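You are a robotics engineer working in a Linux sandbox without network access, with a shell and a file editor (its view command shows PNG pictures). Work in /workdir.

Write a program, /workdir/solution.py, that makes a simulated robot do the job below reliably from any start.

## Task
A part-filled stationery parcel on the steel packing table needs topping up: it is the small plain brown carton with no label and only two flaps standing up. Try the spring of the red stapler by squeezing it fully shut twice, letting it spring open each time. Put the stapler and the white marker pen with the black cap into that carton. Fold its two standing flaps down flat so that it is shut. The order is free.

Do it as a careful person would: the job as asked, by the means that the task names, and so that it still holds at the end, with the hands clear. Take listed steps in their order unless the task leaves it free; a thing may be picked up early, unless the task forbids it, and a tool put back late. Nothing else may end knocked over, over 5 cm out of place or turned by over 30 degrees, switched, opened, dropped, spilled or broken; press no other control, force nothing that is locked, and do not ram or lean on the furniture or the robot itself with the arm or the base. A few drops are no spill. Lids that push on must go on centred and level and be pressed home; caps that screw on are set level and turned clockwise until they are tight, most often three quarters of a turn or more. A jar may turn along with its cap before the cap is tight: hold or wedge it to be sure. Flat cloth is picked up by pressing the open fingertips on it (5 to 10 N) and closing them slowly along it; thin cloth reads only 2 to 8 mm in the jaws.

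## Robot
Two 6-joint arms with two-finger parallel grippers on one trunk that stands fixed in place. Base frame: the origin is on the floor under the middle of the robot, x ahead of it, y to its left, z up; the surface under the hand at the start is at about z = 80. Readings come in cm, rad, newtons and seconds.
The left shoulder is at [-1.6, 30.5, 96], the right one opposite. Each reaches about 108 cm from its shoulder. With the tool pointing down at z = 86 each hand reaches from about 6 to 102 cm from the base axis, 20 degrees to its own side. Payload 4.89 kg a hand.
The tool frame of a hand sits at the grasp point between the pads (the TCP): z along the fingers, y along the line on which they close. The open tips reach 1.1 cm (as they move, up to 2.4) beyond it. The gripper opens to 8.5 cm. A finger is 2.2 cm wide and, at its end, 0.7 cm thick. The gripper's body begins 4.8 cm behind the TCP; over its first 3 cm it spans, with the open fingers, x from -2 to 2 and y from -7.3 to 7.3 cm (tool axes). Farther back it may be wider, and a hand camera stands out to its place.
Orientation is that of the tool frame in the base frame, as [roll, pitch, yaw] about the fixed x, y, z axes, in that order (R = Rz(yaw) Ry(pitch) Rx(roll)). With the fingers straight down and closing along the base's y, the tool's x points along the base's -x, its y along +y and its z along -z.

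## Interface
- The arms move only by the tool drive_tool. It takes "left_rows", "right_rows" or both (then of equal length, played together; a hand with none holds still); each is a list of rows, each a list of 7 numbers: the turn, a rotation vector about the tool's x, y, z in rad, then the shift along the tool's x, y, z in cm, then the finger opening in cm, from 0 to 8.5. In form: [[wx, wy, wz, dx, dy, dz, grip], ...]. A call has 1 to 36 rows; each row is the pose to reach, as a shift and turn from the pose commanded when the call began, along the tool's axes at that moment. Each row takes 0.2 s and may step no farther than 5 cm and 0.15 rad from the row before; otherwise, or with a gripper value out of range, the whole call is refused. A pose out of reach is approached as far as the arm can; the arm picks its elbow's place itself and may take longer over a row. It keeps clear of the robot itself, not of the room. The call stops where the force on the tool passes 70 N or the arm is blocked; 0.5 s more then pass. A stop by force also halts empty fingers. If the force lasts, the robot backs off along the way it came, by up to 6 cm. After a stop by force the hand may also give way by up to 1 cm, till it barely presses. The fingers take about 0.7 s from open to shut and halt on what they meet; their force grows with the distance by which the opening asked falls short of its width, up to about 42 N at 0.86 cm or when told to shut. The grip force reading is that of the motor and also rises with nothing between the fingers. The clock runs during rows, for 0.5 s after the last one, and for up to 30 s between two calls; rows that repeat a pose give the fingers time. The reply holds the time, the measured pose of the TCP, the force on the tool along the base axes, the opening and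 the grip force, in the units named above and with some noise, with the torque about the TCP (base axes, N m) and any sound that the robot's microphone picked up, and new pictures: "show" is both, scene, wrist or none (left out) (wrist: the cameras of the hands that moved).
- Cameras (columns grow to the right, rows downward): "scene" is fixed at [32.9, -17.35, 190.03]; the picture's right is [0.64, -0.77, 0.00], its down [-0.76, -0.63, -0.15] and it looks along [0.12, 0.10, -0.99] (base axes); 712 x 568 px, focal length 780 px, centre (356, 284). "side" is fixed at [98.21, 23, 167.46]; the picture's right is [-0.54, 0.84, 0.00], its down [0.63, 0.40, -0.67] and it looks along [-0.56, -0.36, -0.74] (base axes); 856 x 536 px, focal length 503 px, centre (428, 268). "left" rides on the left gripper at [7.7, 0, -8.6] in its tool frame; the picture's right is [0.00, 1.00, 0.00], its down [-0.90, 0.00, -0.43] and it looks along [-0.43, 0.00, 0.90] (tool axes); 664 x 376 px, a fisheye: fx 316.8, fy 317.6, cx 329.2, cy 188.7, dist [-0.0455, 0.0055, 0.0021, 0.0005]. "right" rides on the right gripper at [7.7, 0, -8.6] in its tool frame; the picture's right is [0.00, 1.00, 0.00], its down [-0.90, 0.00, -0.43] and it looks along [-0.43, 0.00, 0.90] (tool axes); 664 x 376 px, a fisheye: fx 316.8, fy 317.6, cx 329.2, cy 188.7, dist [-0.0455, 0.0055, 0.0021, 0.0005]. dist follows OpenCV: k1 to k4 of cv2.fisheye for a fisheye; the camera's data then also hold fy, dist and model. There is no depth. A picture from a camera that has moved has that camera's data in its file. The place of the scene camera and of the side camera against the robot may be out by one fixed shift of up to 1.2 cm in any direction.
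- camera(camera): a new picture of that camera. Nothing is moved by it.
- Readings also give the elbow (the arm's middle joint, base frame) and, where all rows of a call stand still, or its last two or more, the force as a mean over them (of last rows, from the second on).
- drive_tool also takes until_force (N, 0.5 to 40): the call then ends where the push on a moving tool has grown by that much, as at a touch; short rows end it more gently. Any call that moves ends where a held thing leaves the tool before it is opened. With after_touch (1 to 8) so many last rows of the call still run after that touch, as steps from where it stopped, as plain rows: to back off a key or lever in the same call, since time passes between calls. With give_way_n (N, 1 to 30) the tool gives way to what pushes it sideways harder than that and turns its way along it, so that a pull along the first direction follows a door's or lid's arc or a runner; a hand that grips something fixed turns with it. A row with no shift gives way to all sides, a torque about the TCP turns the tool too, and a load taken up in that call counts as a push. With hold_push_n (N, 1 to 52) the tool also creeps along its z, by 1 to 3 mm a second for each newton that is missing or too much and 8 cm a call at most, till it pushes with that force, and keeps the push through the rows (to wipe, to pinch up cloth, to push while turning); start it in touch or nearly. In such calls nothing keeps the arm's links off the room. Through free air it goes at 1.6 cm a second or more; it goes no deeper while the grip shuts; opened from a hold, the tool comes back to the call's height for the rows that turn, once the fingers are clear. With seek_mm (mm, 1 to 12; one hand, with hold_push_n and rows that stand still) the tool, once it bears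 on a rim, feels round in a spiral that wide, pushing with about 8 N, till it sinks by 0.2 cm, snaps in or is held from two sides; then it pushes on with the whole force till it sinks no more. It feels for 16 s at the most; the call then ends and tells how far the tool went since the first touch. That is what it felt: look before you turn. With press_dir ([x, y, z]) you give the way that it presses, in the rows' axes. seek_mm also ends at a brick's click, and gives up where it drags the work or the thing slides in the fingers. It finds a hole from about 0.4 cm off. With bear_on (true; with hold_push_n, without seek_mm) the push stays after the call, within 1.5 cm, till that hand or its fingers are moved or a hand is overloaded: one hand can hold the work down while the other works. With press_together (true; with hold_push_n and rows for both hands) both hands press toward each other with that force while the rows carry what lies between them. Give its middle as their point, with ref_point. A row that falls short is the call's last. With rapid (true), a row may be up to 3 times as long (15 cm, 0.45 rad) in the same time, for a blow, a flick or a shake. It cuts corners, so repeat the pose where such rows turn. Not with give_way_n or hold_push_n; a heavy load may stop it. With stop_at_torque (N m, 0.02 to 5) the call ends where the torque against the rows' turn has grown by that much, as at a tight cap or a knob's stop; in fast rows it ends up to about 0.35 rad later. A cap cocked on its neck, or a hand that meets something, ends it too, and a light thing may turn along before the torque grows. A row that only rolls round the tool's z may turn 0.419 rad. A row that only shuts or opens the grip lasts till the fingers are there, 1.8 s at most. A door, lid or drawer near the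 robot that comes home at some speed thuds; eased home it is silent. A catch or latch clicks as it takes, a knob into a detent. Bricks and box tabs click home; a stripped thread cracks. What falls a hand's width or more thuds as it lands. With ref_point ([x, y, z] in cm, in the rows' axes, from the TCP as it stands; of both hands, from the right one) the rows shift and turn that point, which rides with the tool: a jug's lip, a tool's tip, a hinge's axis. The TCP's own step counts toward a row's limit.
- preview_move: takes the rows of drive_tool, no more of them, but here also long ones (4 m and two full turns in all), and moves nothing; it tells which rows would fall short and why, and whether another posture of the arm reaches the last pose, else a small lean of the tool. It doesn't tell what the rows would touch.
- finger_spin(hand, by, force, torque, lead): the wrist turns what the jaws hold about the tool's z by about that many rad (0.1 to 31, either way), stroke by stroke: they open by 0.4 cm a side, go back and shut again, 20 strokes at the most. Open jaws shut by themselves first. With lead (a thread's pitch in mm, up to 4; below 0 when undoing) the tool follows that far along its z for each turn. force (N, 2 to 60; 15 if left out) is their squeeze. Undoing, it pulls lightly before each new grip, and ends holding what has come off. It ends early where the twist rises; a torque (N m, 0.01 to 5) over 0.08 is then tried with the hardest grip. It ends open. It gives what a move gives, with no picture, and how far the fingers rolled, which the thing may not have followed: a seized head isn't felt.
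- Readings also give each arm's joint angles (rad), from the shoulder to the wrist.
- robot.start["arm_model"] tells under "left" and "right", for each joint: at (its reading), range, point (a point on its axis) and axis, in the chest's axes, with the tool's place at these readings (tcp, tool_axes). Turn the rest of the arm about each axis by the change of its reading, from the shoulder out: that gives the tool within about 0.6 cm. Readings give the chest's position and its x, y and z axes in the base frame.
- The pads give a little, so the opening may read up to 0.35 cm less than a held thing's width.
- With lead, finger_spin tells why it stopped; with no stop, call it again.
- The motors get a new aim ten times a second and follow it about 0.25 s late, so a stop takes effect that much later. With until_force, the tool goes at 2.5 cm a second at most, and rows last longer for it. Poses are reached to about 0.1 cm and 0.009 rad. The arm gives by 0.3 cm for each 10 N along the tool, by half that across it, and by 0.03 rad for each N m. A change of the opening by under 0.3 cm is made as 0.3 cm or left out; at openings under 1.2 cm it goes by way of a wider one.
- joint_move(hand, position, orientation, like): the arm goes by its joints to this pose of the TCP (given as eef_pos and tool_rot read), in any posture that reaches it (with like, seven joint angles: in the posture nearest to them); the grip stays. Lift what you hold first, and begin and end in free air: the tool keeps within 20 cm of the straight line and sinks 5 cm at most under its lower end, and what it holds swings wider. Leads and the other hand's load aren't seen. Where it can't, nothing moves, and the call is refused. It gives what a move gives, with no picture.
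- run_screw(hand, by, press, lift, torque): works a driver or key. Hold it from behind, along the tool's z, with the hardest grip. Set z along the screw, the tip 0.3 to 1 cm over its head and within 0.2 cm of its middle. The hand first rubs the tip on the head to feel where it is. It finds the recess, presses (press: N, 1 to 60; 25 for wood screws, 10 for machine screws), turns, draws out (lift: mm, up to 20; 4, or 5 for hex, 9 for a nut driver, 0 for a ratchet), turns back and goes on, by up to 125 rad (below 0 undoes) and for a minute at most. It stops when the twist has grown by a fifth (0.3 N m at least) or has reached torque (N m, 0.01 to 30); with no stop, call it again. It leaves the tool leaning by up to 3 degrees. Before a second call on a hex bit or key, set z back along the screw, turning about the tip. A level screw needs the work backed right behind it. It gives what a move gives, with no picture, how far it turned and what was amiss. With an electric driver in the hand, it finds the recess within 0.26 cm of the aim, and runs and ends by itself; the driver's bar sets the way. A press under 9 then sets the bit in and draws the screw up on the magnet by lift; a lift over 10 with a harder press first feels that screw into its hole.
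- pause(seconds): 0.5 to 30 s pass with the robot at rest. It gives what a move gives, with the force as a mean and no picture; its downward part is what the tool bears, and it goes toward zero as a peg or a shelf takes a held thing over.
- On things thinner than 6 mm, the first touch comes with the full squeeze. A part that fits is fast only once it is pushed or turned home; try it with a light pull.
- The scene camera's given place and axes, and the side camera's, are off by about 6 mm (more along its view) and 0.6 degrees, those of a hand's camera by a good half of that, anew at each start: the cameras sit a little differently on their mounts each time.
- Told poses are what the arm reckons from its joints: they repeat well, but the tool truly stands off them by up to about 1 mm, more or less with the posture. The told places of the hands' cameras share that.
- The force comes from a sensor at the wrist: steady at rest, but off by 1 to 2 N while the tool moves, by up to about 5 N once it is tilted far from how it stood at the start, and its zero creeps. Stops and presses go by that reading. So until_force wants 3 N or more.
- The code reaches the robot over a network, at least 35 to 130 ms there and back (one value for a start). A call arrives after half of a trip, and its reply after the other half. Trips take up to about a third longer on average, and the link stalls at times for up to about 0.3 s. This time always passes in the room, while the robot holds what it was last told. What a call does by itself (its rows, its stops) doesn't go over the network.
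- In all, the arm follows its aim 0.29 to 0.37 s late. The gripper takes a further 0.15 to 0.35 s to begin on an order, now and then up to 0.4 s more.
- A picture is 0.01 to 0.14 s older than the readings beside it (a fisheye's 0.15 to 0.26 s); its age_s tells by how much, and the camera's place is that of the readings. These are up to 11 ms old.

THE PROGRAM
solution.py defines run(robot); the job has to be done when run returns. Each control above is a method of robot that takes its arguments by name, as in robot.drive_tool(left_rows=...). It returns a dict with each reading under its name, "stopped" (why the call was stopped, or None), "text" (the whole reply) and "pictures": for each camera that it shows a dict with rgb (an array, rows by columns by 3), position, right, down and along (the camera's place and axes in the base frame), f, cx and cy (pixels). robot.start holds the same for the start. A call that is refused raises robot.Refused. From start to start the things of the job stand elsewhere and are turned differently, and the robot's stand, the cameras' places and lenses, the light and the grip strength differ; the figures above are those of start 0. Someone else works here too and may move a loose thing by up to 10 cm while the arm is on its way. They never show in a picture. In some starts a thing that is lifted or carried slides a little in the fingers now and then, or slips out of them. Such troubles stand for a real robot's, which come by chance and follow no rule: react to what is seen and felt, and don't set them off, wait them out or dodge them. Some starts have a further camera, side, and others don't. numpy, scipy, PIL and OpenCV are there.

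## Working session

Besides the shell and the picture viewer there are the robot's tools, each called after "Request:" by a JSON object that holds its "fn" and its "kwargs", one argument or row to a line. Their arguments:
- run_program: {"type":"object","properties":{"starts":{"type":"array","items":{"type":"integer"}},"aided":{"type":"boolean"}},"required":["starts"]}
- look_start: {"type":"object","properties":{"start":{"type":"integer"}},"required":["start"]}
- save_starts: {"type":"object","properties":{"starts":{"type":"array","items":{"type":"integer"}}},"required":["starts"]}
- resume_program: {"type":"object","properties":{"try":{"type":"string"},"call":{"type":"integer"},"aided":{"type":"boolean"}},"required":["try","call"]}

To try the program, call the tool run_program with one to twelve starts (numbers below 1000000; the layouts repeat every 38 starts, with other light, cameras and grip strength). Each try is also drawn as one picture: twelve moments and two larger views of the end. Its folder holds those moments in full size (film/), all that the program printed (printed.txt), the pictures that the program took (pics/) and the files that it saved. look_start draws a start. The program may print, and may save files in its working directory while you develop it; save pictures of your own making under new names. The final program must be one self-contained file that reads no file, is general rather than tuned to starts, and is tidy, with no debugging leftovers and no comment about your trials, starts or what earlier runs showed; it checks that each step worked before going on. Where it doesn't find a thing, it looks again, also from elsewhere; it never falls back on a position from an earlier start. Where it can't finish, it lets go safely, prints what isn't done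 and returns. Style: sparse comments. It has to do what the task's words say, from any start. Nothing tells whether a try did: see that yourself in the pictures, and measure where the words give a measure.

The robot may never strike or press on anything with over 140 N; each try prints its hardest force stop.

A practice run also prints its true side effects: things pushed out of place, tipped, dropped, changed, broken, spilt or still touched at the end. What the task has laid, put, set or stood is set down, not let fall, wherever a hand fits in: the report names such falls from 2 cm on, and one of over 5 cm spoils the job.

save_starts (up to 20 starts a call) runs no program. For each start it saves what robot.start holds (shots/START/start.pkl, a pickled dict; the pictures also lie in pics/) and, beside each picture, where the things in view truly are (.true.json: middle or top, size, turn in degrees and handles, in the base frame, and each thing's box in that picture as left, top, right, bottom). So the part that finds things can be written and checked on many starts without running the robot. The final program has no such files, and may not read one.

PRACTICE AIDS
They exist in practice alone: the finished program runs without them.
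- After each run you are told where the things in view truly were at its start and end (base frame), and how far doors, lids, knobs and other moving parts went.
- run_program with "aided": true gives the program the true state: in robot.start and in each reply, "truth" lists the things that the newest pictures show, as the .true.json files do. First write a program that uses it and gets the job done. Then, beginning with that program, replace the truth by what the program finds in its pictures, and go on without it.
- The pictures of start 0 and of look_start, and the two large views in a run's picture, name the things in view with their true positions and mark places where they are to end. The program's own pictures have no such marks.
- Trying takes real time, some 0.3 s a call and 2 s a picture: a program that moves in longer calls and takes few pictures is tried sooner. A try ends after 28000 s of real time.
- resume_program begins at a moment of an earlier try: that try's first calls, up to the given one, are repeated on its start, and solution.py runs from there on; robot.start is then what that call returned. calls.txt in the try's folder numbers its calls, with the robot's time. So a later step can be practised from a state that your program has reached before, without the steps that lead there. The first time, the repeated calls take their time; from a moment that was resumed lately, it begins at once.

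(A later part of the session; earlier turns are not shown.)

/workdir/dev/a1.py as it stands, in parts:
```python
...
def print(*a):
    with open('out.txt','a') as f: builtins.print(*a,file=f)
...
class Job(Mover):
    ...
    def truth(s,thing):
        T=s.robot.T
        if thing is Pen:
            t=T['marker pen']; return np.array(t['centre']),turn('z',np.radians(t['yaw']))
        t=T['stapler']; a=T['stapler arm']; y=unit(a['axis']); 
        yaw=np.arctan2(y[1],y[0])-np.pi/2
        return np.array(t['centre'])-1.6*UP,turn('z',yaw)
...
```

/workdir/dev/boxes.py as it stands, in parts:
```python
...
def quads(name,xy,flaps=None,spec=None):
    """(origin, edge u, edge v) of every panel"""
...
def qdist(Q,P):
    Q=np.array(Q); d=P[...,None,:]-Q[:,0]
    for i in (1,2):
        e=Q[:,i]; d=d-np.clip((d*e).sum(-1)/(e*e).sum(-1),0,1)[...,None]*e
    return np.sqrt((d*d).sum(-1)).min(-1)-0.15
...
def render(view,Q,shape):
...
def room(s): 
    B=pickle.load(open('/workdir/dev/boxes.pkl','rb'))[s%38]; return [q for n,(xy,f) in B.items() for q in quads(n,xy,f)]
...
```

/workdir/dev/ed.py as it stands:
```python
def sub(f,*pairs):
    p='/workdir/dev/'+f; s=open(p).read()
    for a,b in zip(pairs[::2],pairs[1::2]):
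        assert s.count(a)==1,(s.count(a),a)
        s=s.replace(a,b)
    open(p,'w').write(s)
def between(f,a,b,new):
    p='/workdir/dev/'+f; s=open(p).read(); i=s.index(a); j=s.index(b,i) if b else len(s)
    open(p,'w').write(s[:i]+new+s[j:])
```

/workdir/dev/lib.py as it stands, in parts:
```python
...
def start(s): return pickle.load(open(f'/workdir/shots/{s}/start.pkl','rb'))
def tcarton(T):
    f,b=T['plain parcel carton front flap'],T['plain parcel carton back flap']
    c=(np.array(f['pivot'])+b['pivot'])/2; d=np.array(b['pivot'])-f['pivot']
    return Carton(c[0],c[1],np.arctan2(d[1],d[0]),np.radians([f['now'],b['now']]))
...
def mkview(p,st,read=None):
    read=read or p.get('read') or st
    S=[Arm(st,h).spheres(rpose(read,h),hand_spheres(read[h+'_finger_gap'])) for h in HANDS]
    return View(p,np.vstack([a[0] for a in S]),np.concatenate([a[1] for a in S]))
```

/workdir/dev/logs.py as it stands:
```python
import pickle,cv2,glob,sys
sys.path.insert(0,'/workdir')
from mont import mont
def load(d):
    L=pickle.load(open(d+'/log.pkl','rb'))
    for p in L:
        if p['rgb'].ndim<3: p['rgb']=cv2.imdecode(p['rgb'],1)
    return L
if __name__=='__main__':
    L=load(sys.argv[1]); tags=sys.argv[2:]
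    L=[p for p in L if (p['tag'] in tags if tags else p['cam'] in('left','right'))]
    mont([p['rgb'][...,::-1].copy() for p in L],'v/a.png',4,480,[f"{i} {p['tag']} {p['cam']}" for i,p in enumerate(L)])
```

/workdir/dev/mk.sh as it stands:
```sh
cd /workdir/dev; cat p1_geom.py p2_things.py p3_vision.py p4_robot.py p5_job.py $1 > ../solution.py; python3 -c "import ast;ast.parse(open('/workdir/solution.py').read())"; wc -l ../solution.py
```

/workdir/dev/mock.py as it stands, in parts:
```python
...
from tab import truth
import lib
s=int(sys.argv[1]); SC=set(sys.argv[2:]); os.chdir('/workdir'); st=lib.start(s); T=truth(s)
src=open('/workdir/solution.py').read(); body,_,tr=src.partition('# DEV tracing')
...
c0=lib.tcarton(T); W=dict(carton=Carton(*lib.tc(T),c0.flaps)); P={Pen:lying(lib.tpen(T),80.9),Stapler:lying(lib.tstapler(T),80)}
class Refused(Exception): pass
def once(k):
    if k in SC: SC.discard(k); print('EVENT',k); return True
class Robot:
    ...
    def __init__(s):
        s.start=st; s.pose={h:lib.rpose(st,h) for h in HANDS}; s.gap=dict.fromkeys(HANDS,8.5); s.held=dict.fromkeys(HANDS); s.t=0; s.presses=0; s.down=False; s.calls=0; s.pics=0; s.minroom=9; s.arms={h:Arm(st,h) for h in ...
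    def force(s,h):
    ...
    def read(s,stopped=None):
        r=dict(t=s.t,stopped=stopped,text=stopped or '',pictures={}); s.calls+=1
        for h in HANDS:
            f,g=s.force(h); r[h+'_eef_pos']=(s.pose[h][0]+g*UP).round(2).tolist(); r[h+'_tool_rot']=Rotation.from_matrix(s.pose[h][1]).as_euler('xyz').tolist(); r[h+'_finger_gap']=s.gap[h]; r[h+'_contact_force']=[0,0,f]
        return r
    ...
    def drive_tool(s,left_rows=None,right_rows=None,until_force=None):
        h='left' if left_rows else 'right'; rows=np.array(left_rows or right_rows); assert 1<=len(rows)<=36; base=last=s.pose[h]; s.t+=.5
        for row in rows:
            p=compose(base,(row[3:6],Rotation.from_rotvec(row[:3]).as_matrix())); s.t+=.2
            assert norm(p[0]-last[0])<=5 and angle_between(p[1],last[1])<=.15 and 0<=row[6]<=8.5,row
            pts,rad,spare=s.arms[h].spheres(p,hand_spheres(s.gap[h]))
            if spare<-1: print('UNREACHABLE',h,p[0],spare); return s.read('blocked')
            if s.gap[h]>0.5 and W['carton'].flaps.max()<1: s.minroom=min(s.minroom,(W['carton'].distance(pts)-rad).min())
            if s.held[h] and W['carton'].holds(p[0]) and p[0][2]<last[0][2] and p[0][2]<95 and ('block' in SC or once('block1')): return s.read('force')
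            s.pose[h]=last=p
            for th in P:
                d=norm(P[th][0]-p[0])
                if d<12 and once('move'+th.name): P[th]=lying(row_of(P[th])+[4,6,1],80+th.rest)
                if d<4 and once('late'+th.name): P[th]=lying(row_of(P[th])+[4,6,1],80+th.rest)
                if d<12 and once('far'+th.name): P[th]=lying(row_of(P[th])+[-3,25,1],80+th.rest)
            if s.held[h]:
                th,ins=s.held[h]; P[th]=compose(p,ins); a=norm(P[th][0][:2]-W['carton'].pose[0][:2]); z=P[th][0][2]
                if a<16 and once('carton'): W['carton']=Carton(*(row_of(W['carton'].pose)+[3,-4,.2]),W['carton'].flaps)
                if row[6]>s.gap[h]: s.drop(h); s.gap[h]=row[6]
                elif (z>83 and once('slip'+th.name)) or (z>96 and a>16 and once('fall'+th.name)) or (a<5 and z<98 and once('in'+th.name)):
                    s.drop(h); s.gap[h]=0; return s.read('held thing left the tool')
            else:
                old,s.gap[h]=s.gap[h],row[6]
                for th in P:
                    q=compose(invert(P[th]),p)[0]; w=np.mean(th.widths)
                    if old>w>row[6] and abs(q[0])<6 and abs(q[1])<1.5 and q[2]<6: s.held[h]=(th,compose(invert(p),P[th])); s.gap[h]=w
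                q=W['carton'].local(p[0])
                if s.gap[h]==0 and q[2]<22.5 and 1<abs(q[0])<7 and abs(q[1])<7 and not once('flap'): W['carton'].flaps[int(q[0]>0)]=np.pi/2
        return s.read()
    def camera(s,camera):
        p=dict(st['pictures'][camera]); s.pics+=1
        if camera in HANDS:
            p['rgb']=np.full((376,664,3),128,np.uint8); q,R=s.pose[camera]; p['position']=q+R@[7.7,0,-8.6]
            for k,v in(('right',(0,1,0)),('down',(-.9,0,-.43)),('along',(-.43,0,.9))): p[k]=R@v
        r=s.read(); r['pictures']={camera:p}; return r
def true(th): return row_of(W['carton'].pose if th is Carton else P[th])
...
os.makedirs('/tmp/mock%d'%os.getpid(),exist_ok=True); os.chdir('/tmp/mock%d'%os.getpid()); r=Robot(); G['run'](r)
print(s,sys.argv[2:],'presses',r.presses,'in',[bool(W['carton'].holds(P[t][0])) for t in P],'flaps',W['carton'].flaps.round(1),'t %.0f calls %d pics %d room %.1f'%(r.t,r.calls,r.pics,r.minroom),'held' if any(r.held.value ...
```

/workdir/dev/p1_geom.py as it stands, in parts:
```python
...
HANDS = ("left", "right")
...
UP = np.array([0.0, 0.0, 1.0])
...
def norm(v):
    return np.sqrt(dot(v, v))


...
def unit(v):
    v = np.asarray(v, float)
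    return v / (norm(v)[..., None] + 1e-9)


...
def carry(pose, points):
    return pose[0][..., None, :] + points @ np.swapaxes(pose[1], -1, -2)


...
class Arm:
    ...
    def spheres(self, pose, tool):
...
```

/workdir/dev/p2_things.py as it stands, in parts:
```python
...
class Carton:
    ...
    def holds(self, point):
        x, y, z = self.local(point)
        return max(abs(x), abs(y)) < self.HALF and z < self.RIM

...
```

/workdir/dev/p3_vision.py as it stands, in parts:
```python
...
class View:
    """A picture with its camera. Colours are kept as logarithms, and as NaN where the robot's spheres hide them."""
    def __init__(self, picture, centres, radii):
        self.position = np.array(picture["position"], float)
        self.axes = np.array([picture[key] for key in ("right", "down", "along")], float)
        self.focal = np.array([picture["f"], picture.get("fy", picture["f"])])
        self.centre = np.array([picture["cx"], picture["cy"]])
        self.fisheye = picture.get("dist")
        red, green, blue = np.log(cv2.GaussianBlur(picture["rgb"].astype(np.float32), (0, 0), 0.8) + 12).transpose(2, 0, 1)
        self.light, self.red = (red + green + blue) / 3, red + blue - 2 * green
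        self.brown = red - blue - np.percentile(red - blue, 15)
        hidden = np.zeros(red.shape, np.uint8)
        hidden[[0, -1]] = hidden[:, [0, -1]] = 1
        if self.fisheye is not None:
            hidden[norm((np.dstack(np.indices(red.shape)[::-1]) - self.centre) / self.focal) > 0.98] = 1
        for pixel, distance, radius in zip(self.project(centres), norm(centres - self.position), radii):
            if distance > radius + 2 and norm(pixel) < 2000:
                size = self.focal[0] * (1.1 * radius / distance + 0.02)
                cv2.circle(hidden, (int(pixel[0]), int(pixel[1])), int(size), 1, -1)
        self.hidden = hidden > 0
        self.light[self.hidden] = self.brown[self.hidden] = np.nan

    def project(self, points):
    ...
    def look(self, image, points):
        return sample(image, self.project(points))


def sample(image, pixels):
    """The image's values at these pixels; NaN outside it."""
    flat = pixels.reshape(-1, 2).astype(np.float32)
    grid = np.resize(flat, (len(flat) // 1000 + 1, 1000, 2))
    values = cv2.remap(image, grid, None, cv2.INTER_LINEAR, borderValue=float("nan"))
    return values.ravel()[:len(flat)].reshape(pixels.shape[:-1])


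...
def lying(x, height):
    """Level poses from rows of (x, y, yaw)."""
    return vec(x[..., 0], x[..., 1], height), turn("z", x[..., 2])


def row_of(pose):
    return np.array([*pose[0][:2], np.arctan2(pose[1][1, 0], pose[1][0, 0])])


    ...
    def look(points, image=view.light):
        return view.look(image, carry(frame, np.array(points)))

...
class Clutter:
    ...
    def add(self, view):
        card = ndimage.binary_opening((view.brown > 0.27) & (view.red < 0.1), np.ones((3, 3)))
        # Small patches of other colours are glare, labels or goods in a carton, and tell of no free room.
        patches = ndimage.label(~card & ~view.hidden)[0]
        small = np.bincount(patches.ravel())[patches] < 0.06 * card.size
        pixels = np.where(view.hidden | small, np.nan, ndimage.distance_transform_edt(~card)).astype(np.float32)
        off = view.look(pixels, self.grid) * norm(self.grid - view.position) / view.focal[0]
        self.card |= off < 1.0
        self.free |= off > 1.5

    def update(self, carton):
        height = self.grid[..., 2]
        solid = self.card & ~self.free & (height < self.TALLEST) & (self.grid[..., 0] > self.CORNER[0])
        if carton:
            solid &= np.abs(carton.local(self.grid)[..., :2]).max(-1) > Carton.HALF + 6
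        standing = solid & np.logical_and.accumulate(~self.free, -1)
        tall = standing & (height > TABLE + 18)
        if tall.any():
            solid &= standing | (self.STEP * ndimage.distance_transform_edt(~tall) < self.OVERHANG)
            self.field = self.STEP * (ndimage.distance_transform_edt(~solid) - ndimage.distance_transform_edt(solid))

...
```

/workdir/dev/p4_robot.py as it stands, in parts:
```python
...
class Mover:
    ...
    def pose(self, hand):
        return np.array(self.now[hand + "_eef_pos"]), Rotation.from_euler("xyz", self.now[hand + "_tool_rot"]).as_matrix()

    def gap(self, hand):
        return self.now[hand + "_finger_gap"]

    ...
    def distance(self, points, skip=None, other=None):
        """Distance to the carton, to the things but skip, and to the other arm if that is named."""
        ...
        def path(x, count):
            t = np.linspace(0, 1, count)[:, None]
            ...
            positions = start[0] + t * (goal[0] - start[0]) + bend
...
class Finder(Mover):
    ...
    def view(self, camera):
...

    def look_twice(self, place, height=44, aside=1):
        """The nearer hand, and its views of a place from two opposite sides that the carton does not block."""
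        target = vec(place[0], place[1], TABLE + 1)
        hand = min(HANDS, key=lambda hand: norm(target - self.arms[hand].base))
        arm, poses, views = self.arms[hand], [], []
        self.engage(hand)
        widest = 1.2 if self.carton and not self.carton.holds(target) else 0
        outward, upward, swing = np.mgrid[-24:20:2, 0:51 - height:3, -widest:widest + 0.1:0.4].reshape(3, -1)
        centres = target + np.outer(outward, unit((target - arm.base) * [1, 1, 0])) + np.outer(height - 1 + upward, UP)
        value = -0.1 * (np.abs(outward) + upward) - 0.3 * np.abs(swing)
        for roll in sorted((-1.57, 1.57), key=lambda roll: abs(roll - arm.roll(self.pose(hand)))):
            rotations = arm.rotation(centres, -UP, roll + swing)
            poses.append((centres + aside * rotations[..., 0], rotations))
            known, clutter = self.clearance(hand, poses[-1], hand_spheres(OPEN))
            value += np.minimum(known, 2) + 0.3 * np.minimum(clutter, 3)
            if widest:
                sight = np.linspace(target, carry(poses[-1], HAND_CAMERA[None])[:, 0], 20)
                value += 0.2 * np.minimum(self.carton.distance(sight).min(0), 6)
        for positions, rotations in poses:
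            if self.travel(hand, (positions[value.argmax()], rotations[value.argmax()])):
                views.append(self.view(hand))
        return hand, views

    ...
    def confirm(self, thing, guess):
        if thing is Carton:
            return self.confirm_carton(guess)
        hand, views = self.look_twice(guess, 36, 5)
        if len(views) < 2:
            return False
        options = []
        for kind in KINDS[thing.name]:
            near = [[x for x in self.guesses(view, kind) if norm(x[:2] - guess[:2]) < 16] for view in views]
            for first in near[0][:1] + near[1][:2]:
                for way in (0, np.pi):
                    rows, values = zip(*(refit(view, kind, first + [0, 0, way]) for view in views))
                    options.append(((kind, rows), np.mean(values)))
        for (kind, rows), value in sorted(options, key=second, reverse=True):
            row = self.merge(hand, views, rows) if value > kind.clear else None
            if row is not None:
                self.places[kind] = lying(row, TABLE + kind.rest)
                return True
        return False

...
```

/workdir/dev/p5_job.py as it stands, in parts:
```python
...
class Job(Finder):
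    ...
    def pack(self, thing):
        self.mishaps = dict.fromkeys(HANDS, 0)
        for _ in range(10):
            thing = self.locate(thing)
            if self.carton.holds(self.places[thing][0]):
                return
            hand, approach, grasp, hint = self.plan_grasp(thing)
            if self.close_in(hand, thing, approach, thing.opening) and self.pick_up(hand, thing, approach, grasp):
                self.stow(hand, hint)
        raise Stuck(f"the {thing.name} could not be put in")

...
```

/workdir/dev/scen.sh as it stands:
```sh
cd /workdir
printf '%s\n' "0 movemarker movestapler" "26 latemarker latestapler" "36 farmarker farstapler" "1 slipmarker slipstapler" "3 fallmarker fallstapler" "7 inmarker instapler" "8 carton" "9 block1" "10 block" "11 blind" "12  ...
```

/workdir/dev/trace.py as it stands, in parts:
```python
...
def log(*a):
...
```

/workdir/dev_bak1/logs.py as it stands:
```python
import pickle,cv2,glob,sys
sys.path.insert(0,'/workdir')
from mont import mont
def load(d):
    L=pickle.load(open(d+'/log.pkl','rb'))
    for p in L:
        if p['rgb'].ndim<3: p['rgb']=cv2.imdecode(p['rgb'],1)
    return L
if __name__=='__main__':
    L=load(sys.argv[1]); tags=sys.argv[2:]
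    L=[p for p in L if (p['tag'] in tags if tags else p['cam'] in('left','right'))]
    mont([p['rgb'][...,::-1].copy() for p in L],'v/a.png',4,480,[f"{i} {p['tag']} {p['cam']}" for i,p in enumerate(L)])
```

View /workdir/v/a.png

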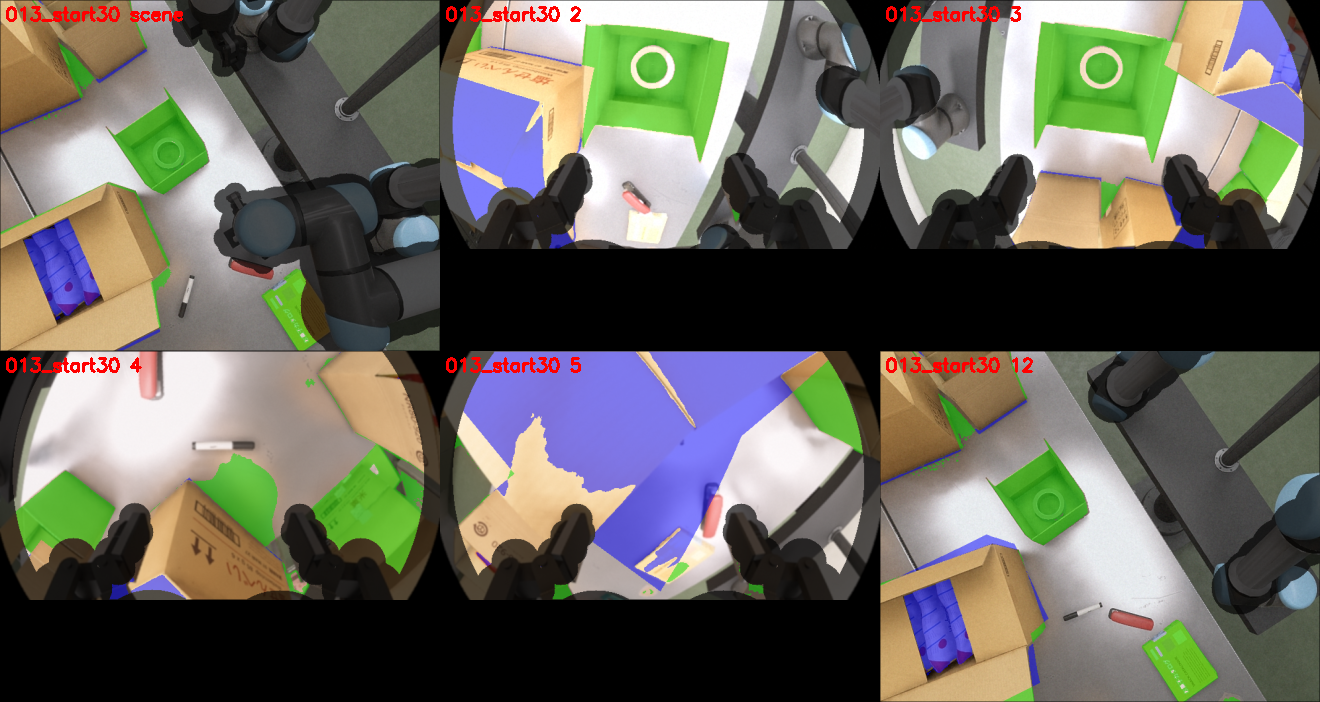

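```bash
cd /workdir; cat > dev/v17.py <<'E'
import sys,glob; sys.path.insert(0,'/workdir/dev')
from lib import *
import boxes
np.set_printoptions(precision=2)
for r in sorted(glob.glob('runs/006*'))+sorted(glob.glob('runs/01[023]*')):
    s=int(r.split('start')[1]); st=start(s%38); A=load(r); Q=boxes.room(s); T=truth(s%38); c=tcarton(T)
    flaps=[q for i,q in enumerate(Q) if i%9 in(1,3,5,7)]
    own=boxes.quads(None,c.pose[0][:2],spec=(np.degrees(c.yaw),(19.5,19.5,20),9.7,dict(front=90,back=90,left=0,right=0)))
    card=[];tab=[]
    for p in [p for p in A[:9] if p['cam'] in HANDS and p['position'][2]>115][:4]:
        v=mkview(p,st); sh=v.light.shape
        m=ndimage.binary_erosion(boxes.render(v,flaps,sh)>0,iterations=8)&~v.hidden
        t=boxes.render(v,[(np.array([30,-60,80.]),np.array([60,0,0.]),np.array([0,120,0.]))],sh)>0
        t&=~ndimage.binary_dilation(boxes.render(v,Q+own,sh)>0,iterations=8)&~v.hidden
        card.append(v.brown[m]); tab.append(v.brown[t])
    if card: print(r[5:],'flaps',np.percentile(np.concatenate(card),[1,5,20,50]),'table',np.percentile(np.concatenate(tab),[20,50,70,85]))
E
python3 dev/v17.py
```

```text
006_start1 flaps [0.5  0.51 0.53 0.57] table [-0.    0.02  0.06  0.14]
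006_start11 flaps [-0.03  0.01  0.05  0.15] table [-0.01  0.01  0.07  0.16]
006_start13 flaps [0.23 0.25 0.35 0.4 ] table [-0.02  0.03  0.09  0.14]
006_start16 flaps [0.16 0.2  0.43 0.52] table [-0.09  0.01  0.04  0.1 ]
006_start19 flaps [0.35 0.38 0.48 0.53] table [-0.    0.03  0.09  0.16]
006_start23 flaps [0.15 0.17 0.28 0.31] table [-0.01  0.02  0.06  0.11]
006_start26 flaps [0.04 0.27 0.3  0.43] table [-0.    0.04  0.09  0.18]
006_start30 flaps [0.   0.01 0.12 0.18] table [-0.    0.01  0.04  0.11]
006_start36 flaps [0.14 0.15 0.47 0.63] table [-0.02  0.02  0.05  0.14]
006_start37 flaps [0.03 0.06 0.1  0.23] table [-0.    0.01  0.04  0.14]
006_start4 flaps [0.12 0.15 0.41 0.52] table [-0.01  0.01  0.03  0.1 ]
006_start7 flaps [0.16 0.18 0.2  0.24] table [-0.02  0.01  0.03  0.09]
010_start1 flaps [0.42 0.51 0.54 0.58] table [-0.01  0.01  0.04  0.14]
010_start16 flaps [0.07 0.09 0.13 0.24] table [-0.    0.04  0.09  0.17]
010_start19 flaps [0.31 0.37 0.44 0.51] table [-0.    0.03  0.06  0.2 ]
010_start22 flaps [0.37 0.42 0.45 0.49] table [-0.    0.02  0.05  0.12]
010_start36 flaps [0.14 0.26 0.35 0.49] table [-0.01  0.02  0.05  0.15]
010_start7 flaps [0.15 0.16 0.19 0.26] table [-0.01  0.01  0.05  0.12]
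012_start1 flaps [0.43 0.51 0.55 0.58] table [-0.01  0.01  0.04  0.14]
012_start23 flaps [0.1  0.12 0.24 0.3 ] table [-0.    0.02  0.04  0.07]
012_start37 flaps [0.02 0.05 0.09 0.13] table [-0.    0.01  0.05  0.13]
012_start4 flaps [0.15 0.33 0.42 0.46] table [-0.    0.03  0.08  0.09]
013_start1 flaps [0.43 0.51 0.55 0.58] table [-0.01  0.01  0.04  0.14]
013_start11 flaps [-0.03 -0.    0.04  0.19] table [-0.02  0.02  0.08  0.18]
013_start30 flaps [-0.02 -0.01  0.05  0.14] table [-0.01  0.01  0.08  0.15]
013_start37 flaps [0.01 0.05 0.08 0.14] table [-0.    0.01  0.05  0.13]
```

```bash
cd /workdir; cat > dev/v17.py <<'E'
import sys,glob; sys.path.insert(0,'/workdir/dev')
from lib import *
import boxes
np.set_printoptions(precision=0)
for r in sorted(glob.glob('runs/006*'))+sorted(glob.glob('runs/01[03]*')):
    s=int(r.split('start')[1]); st=start(s%38); A=load(r); Q=boxes.room(s); T=truth(s%38); c=tcarton(T)
    flaps=[q for i,q in enumerate(Q) if i%9 in(1,3,5,7)]
    own=boxes.quads(None,c.pose[0][:2],spec=(np.degrees(c.yaw),(19.5,19.5,20),9.7,dict(front=90,back=90,left=0,right=0)))
    card=[];tab=[]
    for p in [p for p in A[:9] if p['cam'] in HANDS and p['position'][2]>115][:4]:
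        v=mkview(p,st); sh=v.light.shape; top=p['rgb'][...,0]
        m=ndimage.binary_erosion(boxes.render(v,flaps,sh)>0,iterations=8)&~v.hidden&(v.brown<0.27)
        t=boxes.render(v,[(np.array([30,-60,80.]),np.array([60,0,0.]),np.array([0,120,0.]))],sh)>0
        t&=~ndimage.binary_dilation(boxes.render(v,Q+own,sh)>0,iterations=8)&~v.hidden
        card.append(top[m]); tab.append(top[t])
    card=np.concatenate(card)
    if len(card)>100: print(r[5:],len(card),'flaps',np.percentile(card,[1,5,20,50,99]),'table',np.percentile(np.concatenate(tab),[5,20,50,80,99]))
E
python3 dev/v17.py
```

```text
006_start11 10858 flaps [ 59. 252. 254. 255. 255.] table [161. 183. 202. 244. 255.]
006_start13 989 flaps [250. 251. 253. 255. 255.] table [148. 176. 197. 232. 255.]
006_start16 777 flaps [ 84.  87.  94. 102. 247.] table [136. 214. 233. 254. 255.]
006_start19 111 flaps [38. 39. 39. 40. 43.] table [135. 148. 168. 202. 255.]
006_start23 5316 flaps [ 70. 246. 249. 251. 255.] table [140. 177. 196. 227. 254.]
006_start26 1082 flaps [ 46.  49.  55.  58. 255.] table [153. 162. 180. 216. 255.]
006_start30 24435 flaps [249. 251. 253. 255. 255.] table [197. 209. 222. 253. 255.]
006_start36 359 flaps [ 68.  69.  70.  71. 255.] table [168. 174. 192. 241. 255.]
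006_start37 8331 flaps [ 72.  75. 253. 255. 255.] table [194. 215. 241. 255. 255.]
006_start4 371 flaps [ 59.  62.  63.  65. 243.] table [161. 174. 207. 234. 255.]
006_start7 2052 flaps [ 82.  89. 252. 255. 255.] table [140. 201. 218. 240. 255.]
010_start1 290 flaps [31. 32. 33. 38. 54.] table [121. 135. 163. 219. 255.]
010_start16 10160 flaps [ 99. 250. 254. 255. 255.] table [150. 195. 242. 255. 255.]
010_start19 139 flaps [41. 42. 43. 44. 96.] table [133. 147. 170. 219. 253.]
010_start22 344 flaps [ 45.  47.  50.  62. 111.] table [141. 156. 183. 233. 255.]
010_start36 1666 flaps [ 72.  73.  75. 198. 255.] table [151. 176. 203. 246. 255.]
010_start7 16892 flaps [ 71. 240. 250. 254. 255.] table [142. 183. 210. 242. 255.]
013_start1 248 flaps [30. 31. 32. 36. 52.] table [121. 135. 162. 219. 255.]
013_start11 14102 flaps [ 63. 127. 254. 255. 255.] table [160. 175. 210. 242. 255.]
013_start30 112814 flaps [178. 191. 250. 253. 255.] table [158. 192. 230. 247. 255.]
013_start37 18458 flaps [ 66.  81. 254. 255. 255.] table [182. 200. 233. 255. 255.]
```

```bash
cd /workdir; cat dev/ed.py; python3 - <<'E'
import sys; sys.path.insert(0,'dev')
from ed import *
f='dev/p3_vision.py'
sub(f,'''        self.brown = red - blue - np.percentile(red - blue, 15)
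''','''        self.brown, self.glare = red - blue - np.percentile(red - blue, 15), red > np.log(254)
''')
between(f,'''        # Small patches of other colours are glare''','''    def update(self, carton):''','''        # Glare may be cardboard, and small patches of other colours are labels or goods in a carton.
        patches = ndimage.label(~(card | view.glare | view.hidden))[0]
        bare = (patches > 0) & (np.bincount(patches.ravel())[patches] > 0.03 * card.size)
        scale = norm(self.grid - view.position) / view.focal[0]
        self.card |= view.look(np.where(view.hidden, np.nan, ndimage.distance_transform_edt(~card)).astype(np.float32), self.grid) * scale < 1.0
        self.free |= view.look(ndimage.distance_transform_edt(bare).astype(np.float32), self.grid) * scale > 1.2

''')
E
sed -n '/^class Clutter/,$p' dev/p3_vision.py; python3 dev/v14.py runs/006_start{1,11,30,37,7,16} runs/010_start{22,36,16} runs/012_start{4,37} runs/013_start11
```

```text
def sub(f,*pairs):
    p='/workdir/dev/'+f; s=open(p).read()
    for a,b in zip(pairs[::2],pairs[1::2]):
        assert s.count(a)==1,(s.count(a),a)
        s=s.replace(a,b)
    open(p,'w').write(s)
def between(f,a,b,new):
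    p='/workdir/dev/'+f; s=open(p).read(); i=s.index(a); j=s.index(b,i) if b else len(s)
    open(p,'w').write(s[:i]+new+s[j:])
class Clutter:
    """The room that other cartons may take: cells that show as cardboard in every view, and stand or overhang."""
    STEP, CORNER, TALLEST, OVERHANG = 2.0, vec(20, -100, TABLE + 2), TABLE + 43, 13

    def __init__(self):
        self.grid = self.CORNER + self.STEP * np.moveaxis(np.indices((46, 100, 28)), 0, -1)
        self.free, self.card = np.zeros((2, *self.grid.shape[:3]), bool)
        self.field = np.full(self.free.shape, 99.0)

    def add(self, view):
        card = ndimage.binary_opening((view.brown > 0.27) & (view.red < 0.1), np.ones((3, 3)))
        # Small patches of other colours are glare, labels or goods in a carton, and tell of no free room.
        patches = ndimage.label(~card & ~view.hidden)[0]
        small = np.bincount(patches.ravel())[patches] < 0.06 * card.size
        pixels = np.where(view.hidden | small, np.nan, ndimage.distance_transform_edt(~card)).astype(np.float32)
        off = view.look(pixels, self.grid) * norm(self.grid - view.position) / view.focal[0]
        self.card |= off < 1.0
        self.free |= off > 1.5

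    def update(self, carton):
        height = self.grid[..., 2]
        solid = self.card & ~self.free & (height < self.TALLEST) & (self.grid[..., 0] > self.CORNER[0])
        if carton:
            solid &= np.abs(carton.local(self.grid)[..., :2]).max(-1) > Carton.HALF + 6
        standing = solid & np.logical_and.accumulate(~self.free, -1)
        tall = standing & (height > TABLE + 18)
        if tall.any():
            solid &= standing | (self.STEP * ndimage.distance_transform_edt(~tall) < self.OVERHANG)
            self.field = self.STEP * (ndimage.distance_transform_edt(~solid) - ndimage.distance_transform_edt(solid))

    def distance(self, points):
        cells = np.moveaxis((points - self.CORNER) / self.STEP, -1, 0)
        return ndimage.map_coordinates(self.field, cells, order=1, mode="nearest") - self.STEP / 2
006_start1   n3 miss>1: 0.27 max 11.1 at [ 84.  57. 110.] | true 7 est 3 | true 23 est 12  0.08s
006_start11  n3 miss>1: 0.07 max 9.9 at [ 85. -50. 115.] | true 15 est 7 | true 16 est 4  0.07s
006_start30  n3 miss>1: 0.29 max 12.3 at [ 84.  52. 110.] | true 2 est 1 | true 24 est 11  0.07s
006_start37  n3 miss>1: 0.22 max 16.1 at [ 80.  59. 110.] | true 13 est 10 | true 24 est 7  0.07s
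006_start7   n3 miss>1: 0.04 max 21.5 at [ 85.  53. 110.] | true 17 est 3 | true 29 est 14  0.07s
006_start16  n3 miss>1: 0.03 max 13.9 at [ 85.  53. 110.] | true 21 est 11 | true 25 est 10  0.07s
010_start22  n7 miss>1: 0.14 max 9.9 at [ 84.  57. 110.] | true 10 est 6 | true 22 est 11  0.06s
010_start36  n7 miss>1: 0.25 max 10.4 at [ 78.  23. 118.] | true 20 est 6 | true 29 est 15  0.06s
010_start16  n7 miss>1: 0.03 max 13.9 at [ 85.  53. 110.] | true 21 est 11 | true 25 est 10  0.06s
012_start4   n7 miss>1: 0.31 max 15.3 at [ 84.  23. 118.] | true 16 est 10 | true 30 est 15  0.06s
012_start37  n7 miss>1: 0.36 max 18.8 at [ 78.  28. 118.] | true 13 est 18 | true 24 est 20  0.06s
013_start11  n7 miss>1: 0.09 max 9.9 at [ 85. -50. 115.] | true 15 est 8 | true 16 est 4  0.07sTraceback (most recent call last):
  File "<stdin>", line 4, in <module>
  File "/workdir/dev/ed.py", line 2, in sub
    p='/workdir/dev/'+f; s=open(p).read()
                           ~~~~^^^
FileNotFoundError: [Errno 2] No such file or directory: '/workdir/dev/dev/p3_vision.py'
```

View /workdir/v/a.png

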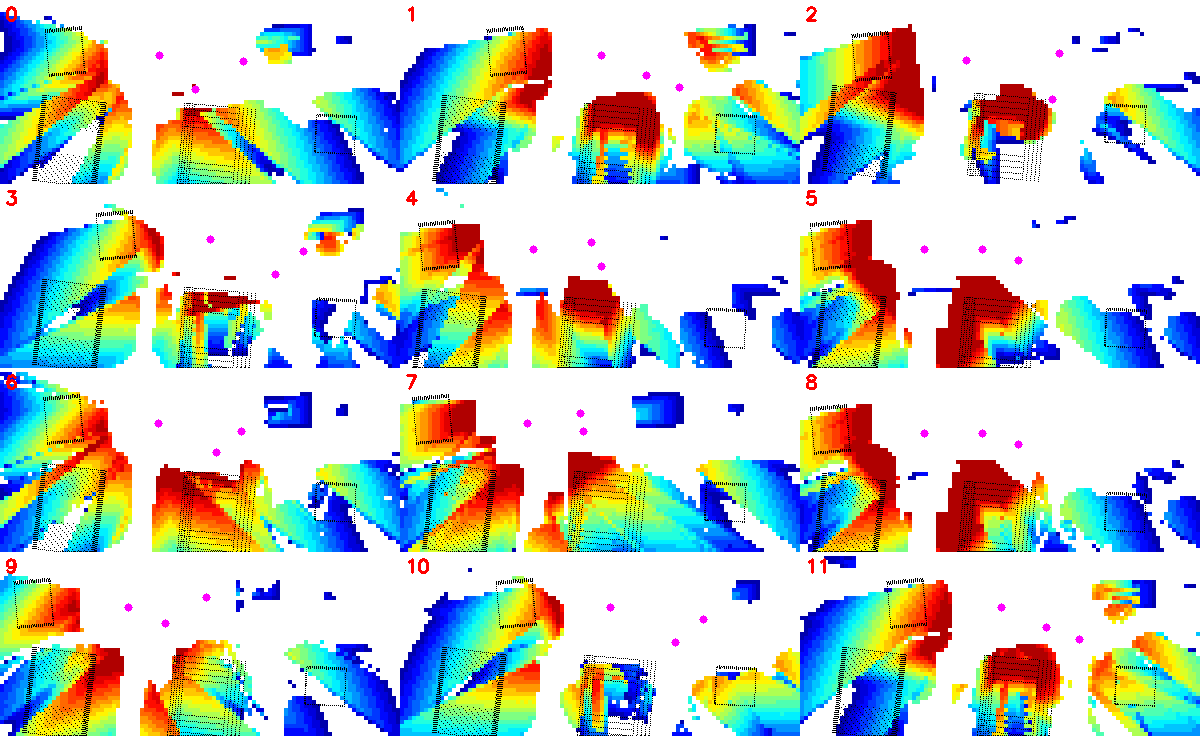

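```bash
cd /workdir; python3 - <<'E'
import sys; sys.path.insert(0,'dev')
from ed import *
f='p3_vision.py'
sub(f,'''        self.brown = red - blue - np.percentile(red - blue, 15)
''','''        self.brown, self.glare = red - blue - np.percentile(red - blue, 15), red > np.log(254)
''')
between(f,'''        # Small patches of other colours are glare''','''    def update(self, carton):''','''        # Glare may be cardboard, and small patches of other colours are labels or goods in a carton.
        patches = ndimage.label(~(card | view.glare | view.hidden))[0]
        bare = (patches > 0) & (np.bincount(patches.ravel())[patches] > 0.03 * card.size)
        pixels, scale = view.project(self.grid), norm(self.grid - view.position) / view.focal[0]
        self.card |= scale * sample(np.where(view.hidden, np.nan, ndimage.distance_transform_edt(~card)), pixels) < 1.0
        self.free |= scale * sample(ndimage.distance_transform_edt(bare), pixels) > 1.2

''')
E
python3 dev/v14.py runs/006_start{1,11,30,37,7,16} runs/010_start{22,36,16} runs/012_start{4,37} runs/013_start11
```

```text
006_start1   n3 miss>1: 0.23 max 11.1 at [ 84.  57. 110.] | true 7 est 3 | true 23 est 8  0.11s
006_start11  n3 miss>1: 0.07 max 9.9 at [ 85. -50. 115.] | true 15 est 6 | true 16 est 2  0.09s
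006_start30  n3 miss>1: 0.15 max 11.9 at [ 84.  52. 110.] | true 2 est 1 | true 24 est 6  0.09s
006_start37  n3 miss>1: 0.21 max 14.3 at [ 82.  57. 110.] | true 13 est 6 | true 24 est 5  0.10s
006_start7   n3 miss>1: 0.04 max 11.1 at [ 85.  53. 110.] | true 17 est 1 | true 29 est 13  0.09s
006_start16  n3 miss>1: 0.03 max 11.4 at [ 85.  53. 110.] | true 21 est 11 | true 25 est 10  0.10s
010_start22  n7 miss>1: 0.13 max 9.9 at [ 84.  57. 110.] | true 10 est 3 | true 22 est 11  0.08s
010_start36  n7 miss>1: 0.24 max 10.1 at [ 79.  23. 118.] | true 20 est 8 | true 29 est 17  0.07s
010_start16  n7 miss>1: 0.03 max 13.9 at [ 85.  53. 110.] | true 21 est 11 | true 25 est 10  0.09s
012_start4   n7 miss>1: 0.29 max 15.2 at [ 84.  23. 118.] | true 16 est 4 | true 30 est 13  0.09s
012_start37  n7 miss>1: 0.14 max 9.6 at [ 74. -50. 123.] | true 13 est 7 | true 24 est 12  0.08s
013_start11  n7 miss>1: 0.07 max 9.9 at [ 85. -50. 115.] | true 15 est 11 | true 16 est 2  0.08s
```

View /workdir/v/a.png

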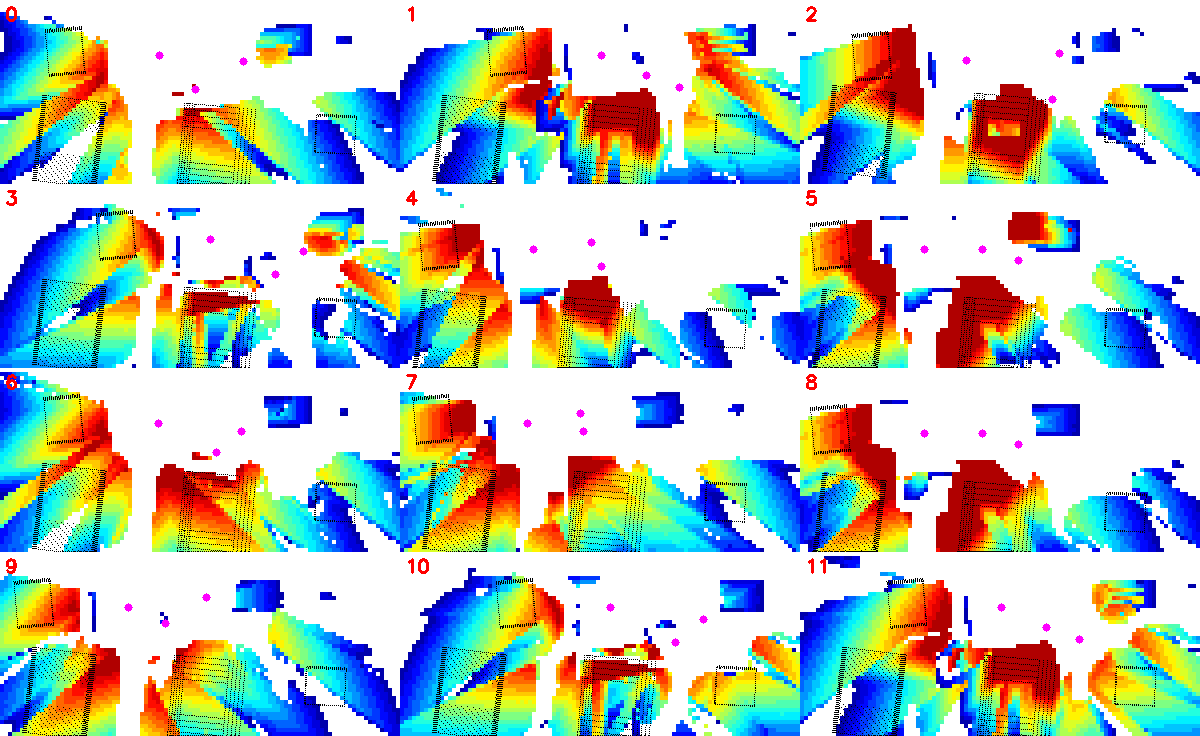

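```bash
cd /workdir; nproc; python3 - <<'E'
import sys; sys.path.insert(0,'dev')
from ed import *
sub('p4_robot.py','def look_twice(self, place, height=44, aside=1):','def look_twice(self, place, aside=1):',
'''        widest = 1.2 if self.carton and not self.carton.holds(target) else 0
        outward, upward, swing = np.mgrid[-24:20:2, 0:51 - height:3, -widest:widest + 0.1:0.4].reshape(3, -1)
        centres = target + np.outer(outward, unit((target - arm.base) * [1, 1, 0])) + np.outer(height - 1 + upward, UP)
''','''        widest = 1.2 if self.carton and not self.carton.holds(target) and self.carton.distance(target) < 15 else 0
        outward, upward, swing = np.mgrid[-24:20:2, 0:7:3, -widest:widest + 0.1:0.4].reshape(3, -1)
        centres = target + np.outer(outward, unit((target - arm.base) * [1, 1, 0])) + np.outer(43 + upward, UP)
''','self.look_twice(guess, 36, 5)','self.look_twice(guess, 3)')
sub('p5_job.py','for _ in range(10):','for _ in range(14):')
sub('mock.py','import lib\n','import lib,boxes\n',
"class Refused(Exception): pass","""Q=boxes.room(s); OWN=boxes.quads(None,c0.pose[0][:2],spec=(np.degrees(c0.yaw),(19.5,19.5,20),9.7,dict(front=90,back=90,left=0,right=0)))
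RS=np.random.default_rng(s+sum(int(k[4:]) for k in SC if k[:4]=='seed'))
def moved(th):
    for _ in range(200):
        a=RS.uniform(0,7); x=row_of(P[th])+[*(RS.uniform(5,10)*np.array([np.cos(a),np.sin(a)])),RS.uniform(-.6,.6)]; p=lying(x,80+th.rest); b=carry(p,th.spheres[:,:3])
        o=[t for t in P if t is not th][0]
        if boxes.qdist(Q+OWN,b).min()>min(7,boxes.qdist(Q+OWN,carry(P[th],th.spheres[:,:3])).min()) and norm(b[:,None]-carry(P[o],o.spheres[:,:3])).min()>6 and b[:,0].min()>32: return p
    return P[th]
class Refused(Exception): pass""",
"s.minroom=9;","s.minroom=9; s.other=(99,);",
"            if s.gap[h]>0.5 and W","""            d=boxes.qdist(Q,pts)-rad
            if d.min()<s.other[0]: s.other=(round(float(d.min()),1),h,int(d.argmin())-len(d),p[0].round().tolist(),pts[d.argmin()].round().tolist(),round(s.t))
            if s.gap[h]>0.5 and W""",
"                if d<4 and once('late'","                if d<15 and once('rnd'+th.name): P[th]=moved(th)\n                if d<4 and once('late'",
"        r=s.read(); r['pictures']={camera:p}","""            v=View(p,np.zeros((0,3)),np.zeros(0)); m=boxes.render(v,Q+OWN,(376,664))>0; p['rgb'][m]=(200,150,100)
            if 'glare' in SC: p['rgb'][boxes.render(v,[q for i,q in enumerate(Q) if i%9 in(1,3,5,7)],(376,664))>0]=(255,255,240)
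            p['rgb'][:,:90]=p['rgb'][:,-90:]=np.where(m[:,:90,None]&False,0,0) if False else p['rgb'][:,:90]*0+p['rgb'][:,:90] if False else 0
        else: p['rgb']=p['rgb']*0+255 if s.t>0 else p['rgb']
        r=s.read(); r['pictures']={camera:p}""",
"'held' if any(r.held.values()) else '',os.getcwd())","'held' if any(r.held.values()) else '','OTHER',r.other,os.getcwd())")
s=open('dev/mock.py').read().split('\n'); s=[l for l in s if not l.startswith("            p['rgb'][:,:90]")]; open('dev/mock.py','w').write('\n'.join(s))
E
sh dev/mk.sh trace.py; time python3 dev/mock.py 30; python3 dev/mock.py 30 glare
```

```text
2
1299 ../solution.py
Done.
30 [] presses 2 in [True, True] flaps [1.6 1.6] t 220 calls 96 pics 20 room 1.2  OTHER (1.9, 'right', -41, [67.0, -17.0, 110.0], [67.0, -11.0, 116.0], 181) /tmp/mock5489
Done.
30 ['glare'] presses 2 in [True, True] flaps [1.6 1.6] t 220 calls 96 pics 20 room 1.2  OTHER (1.9, 'right', -41, [67.0, -17.0, 110.0], [67.0, -11.0, 116.0], 181) /tmp/mock5493
real	0m23.769s
user	0m23.166s
sys	0m0.823s
```

```bash
cd /workdir; cat > dev/all.sh <<'E'
cd /workdir
# usage: all.sh "starts" scenario...
S=$1; shift; X="$*"
for s in $S; do echo "$s $X"; done | sed 's/ *$//' | xargs -P2 -L1 sh -c 'OMP_NUM_THREADS=1 python3 dev/mock.py "$@" 2>&1 | grep -v "EVENT\|^Done" | tail -3 | tr "\n" " " | sed "s/presses 2 in .True, True. flaps .1.6 1.6./ok/; s/\/tmp\/mock//; s/\.0\([],]\)/\1/g; s/\[[^]]*\] ok/ok/; s/calls [0-9]* pics [0-9]*//" | cut -c1-230; echo' _
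E
time sh dev/all.sh "$(seq 0 37 | grep -v '^6$')"
```

```text
1 ok t 206  room 1.2  OTHER (1.2, 'left', -37, [67, -6, 94], [73, -5, 99], 48) 5527 

0 ok t 211  room 1.1  OTHER (6.1, 'right', -29, [69, -18, 110], [74, -17, 118], 171) 5521 

2 ok t 211  room 1.2  OTHER (5.4, 'right', -49, [69, -14, 110], [74, -14, 118], 172) 5536 

3 ok t 229  room 1.2  OTHER (10.7, 'right', -41, [64, -22, 110], [65, -16, 116], 190) 5544 

4 ok t 212  room 1.0  OTHER (8.4, 'left', -52, [58, -16, 96], [65, -15, 108], 62) 5553 

5 ok t 213  room 1.3  OTHER (4.5, 'left', -57, [67, 18, 94], [72, 17, 99], 51) 5561 

7 ok t 220  room 0.7  OTHER (10.6, 'left', -57, [64, 0, 94], [70, 2, 98], 66) 5569 

8 ok t 215  room 1.2  OTHER (7.9, 'right', -49, [59, -1, 111], [64, -1, 120], 175) 5577 

9 ok t 210  room 1.1  OTHER (5.6, 'right', -29, [64, -12, 110], [69, -10, 118], 170) 5585 

10 ok t 207  room 1.2  OTHER (5.7, 'right', -42, [68, -17, 110], [68, -12, 115], 169) 5593 

11 ok t 215  room 1.1  OTHER (5.9, 'left', -48, [64, 1, 110], [69, 0, 121], 168) 5601 

12 ok t 213  room 1.0  OTHER (3.7, 'left', -52, [67, 8, 88], [71, 2, 100], 54) 5609 

13 ok t 211  room 1.1  OTHER (10.2, 'right', -41, [64, -21, 110], [65, -15, 116], 172) 5617 

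14 ok t 216  room 1.0  OTHER (1.8, 'right', -41, [67, -12, 110], [67, -6, 116], 177) 5625 

15 ok t 218  room 1.1  OTHER (5.4, 'right', -49, [64, -9, 110], [69, -9, 118], 178) 5633 

16 ok t 228  room 0.6  OTHER (13.4, 'left', -37, [61, 9, 94], [67, 7, 98], 67) 5641 

17 ok t 205  room 1.1  OTHER (9, 'right', -48, [69, 1, 110], [74, 0, 121], 165) 5649 

18 ok t 216  room 1.1  OTHER (6.8, 'right', -49, [64, -8, 111], [69, -8, 120], 176) 5657 

19 ok t 227  room 0.7  OTHER (10.8, 'right', -41, [59, -17, 109], [60, -12, 115], 188) 5665 

20 ok t 210  room 1.2  OTHER (6.5, 'right', -49, [69, -8, 111], [74, -9, 120], 170) 5673 

21 ok t 208  room 0.8  OTHER (2.3, 'right', -41, [71, -22, 110], [72, -16, 116], 169) 5681 

22 ok t 210  room 1.1  OTHER (4.7, 'left', -37, [64, 5, 94], [70, 4, 98], 55) 5689 

24 ok t 207  room 1.2  OTHER (10.1, 'right', -41, [64, -20, 110], [65, -15, 116], 168) 5705 

23 ok t 211  room 1.0  OTHER (1.8, 'right', -41, [77, -17, 110], [77, -11, 116], 171) 5697 

26 ok t 214  room 1.1  OTHER (5.2, 'right', -49, [59, -3, 110], [64, -4, 118], 175) 5720 

25 ok t 216  room 0.7  OTHER (6.7, 'right', -60, [64, -6, 124], [69, -5, 124], 22) 5713 

27 ok t 213  room 1.2  OTHER (1.5, 'right', -41, [67, -12, 110], [68, -6, 116], 174) 5729 

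28 ok t 212  room 1.1  OTHER (6, 'right', -29, [64, -18, 110], [69, -17, 118], 173) 5736 

29 ok t 204  room 1.0  OTHER (13, 'left', -17, [52, -38, 101], [58, -11, 121], 76) 5745 

30 ok t 220  room 1.2  OTHER (1.9, 'right', -41, [67, -17, 110], [67, -11, 116], 181) 5752 

31 ok t 214  room 1.2  OTHER (6.1, 'left', -49, [59, 1, 111], [64, 1, 120], 166) 5762 

32 ok t 216  room 1.2  OTHER (4.6, 'right', -41, [69, -22, 110], [69, -16, 116], 177) 5770 

33 ok t 205  room 1.2  OTHER (8.7, 'left', -52, [68, 11, 94], [72, 5, 106], 60) 5778 

34 ok t 235  room 1.0  OTHER (5.3, 'left', -52, [64, 11, 94], [71, 8, 106], 68) 5786 

35 ok t 191  room 1.1  OTHER (7.4, 'left', -49, [64, 3, 111], [69, 3, 120], 152) 5794 

36 ok t 201  room 0.5  OTHER (12.5, 'left', -54, [54, -10, 94], [61, -10, 103], 49) 5802 

37 ok t 195  room 1.1  OTHER (7.5, 'left', -60, [70, 33, 124], [75, 33, 124], 31) 5810 

real	7m10.266s
user	13m27.353s
sys	0m27.672s
```

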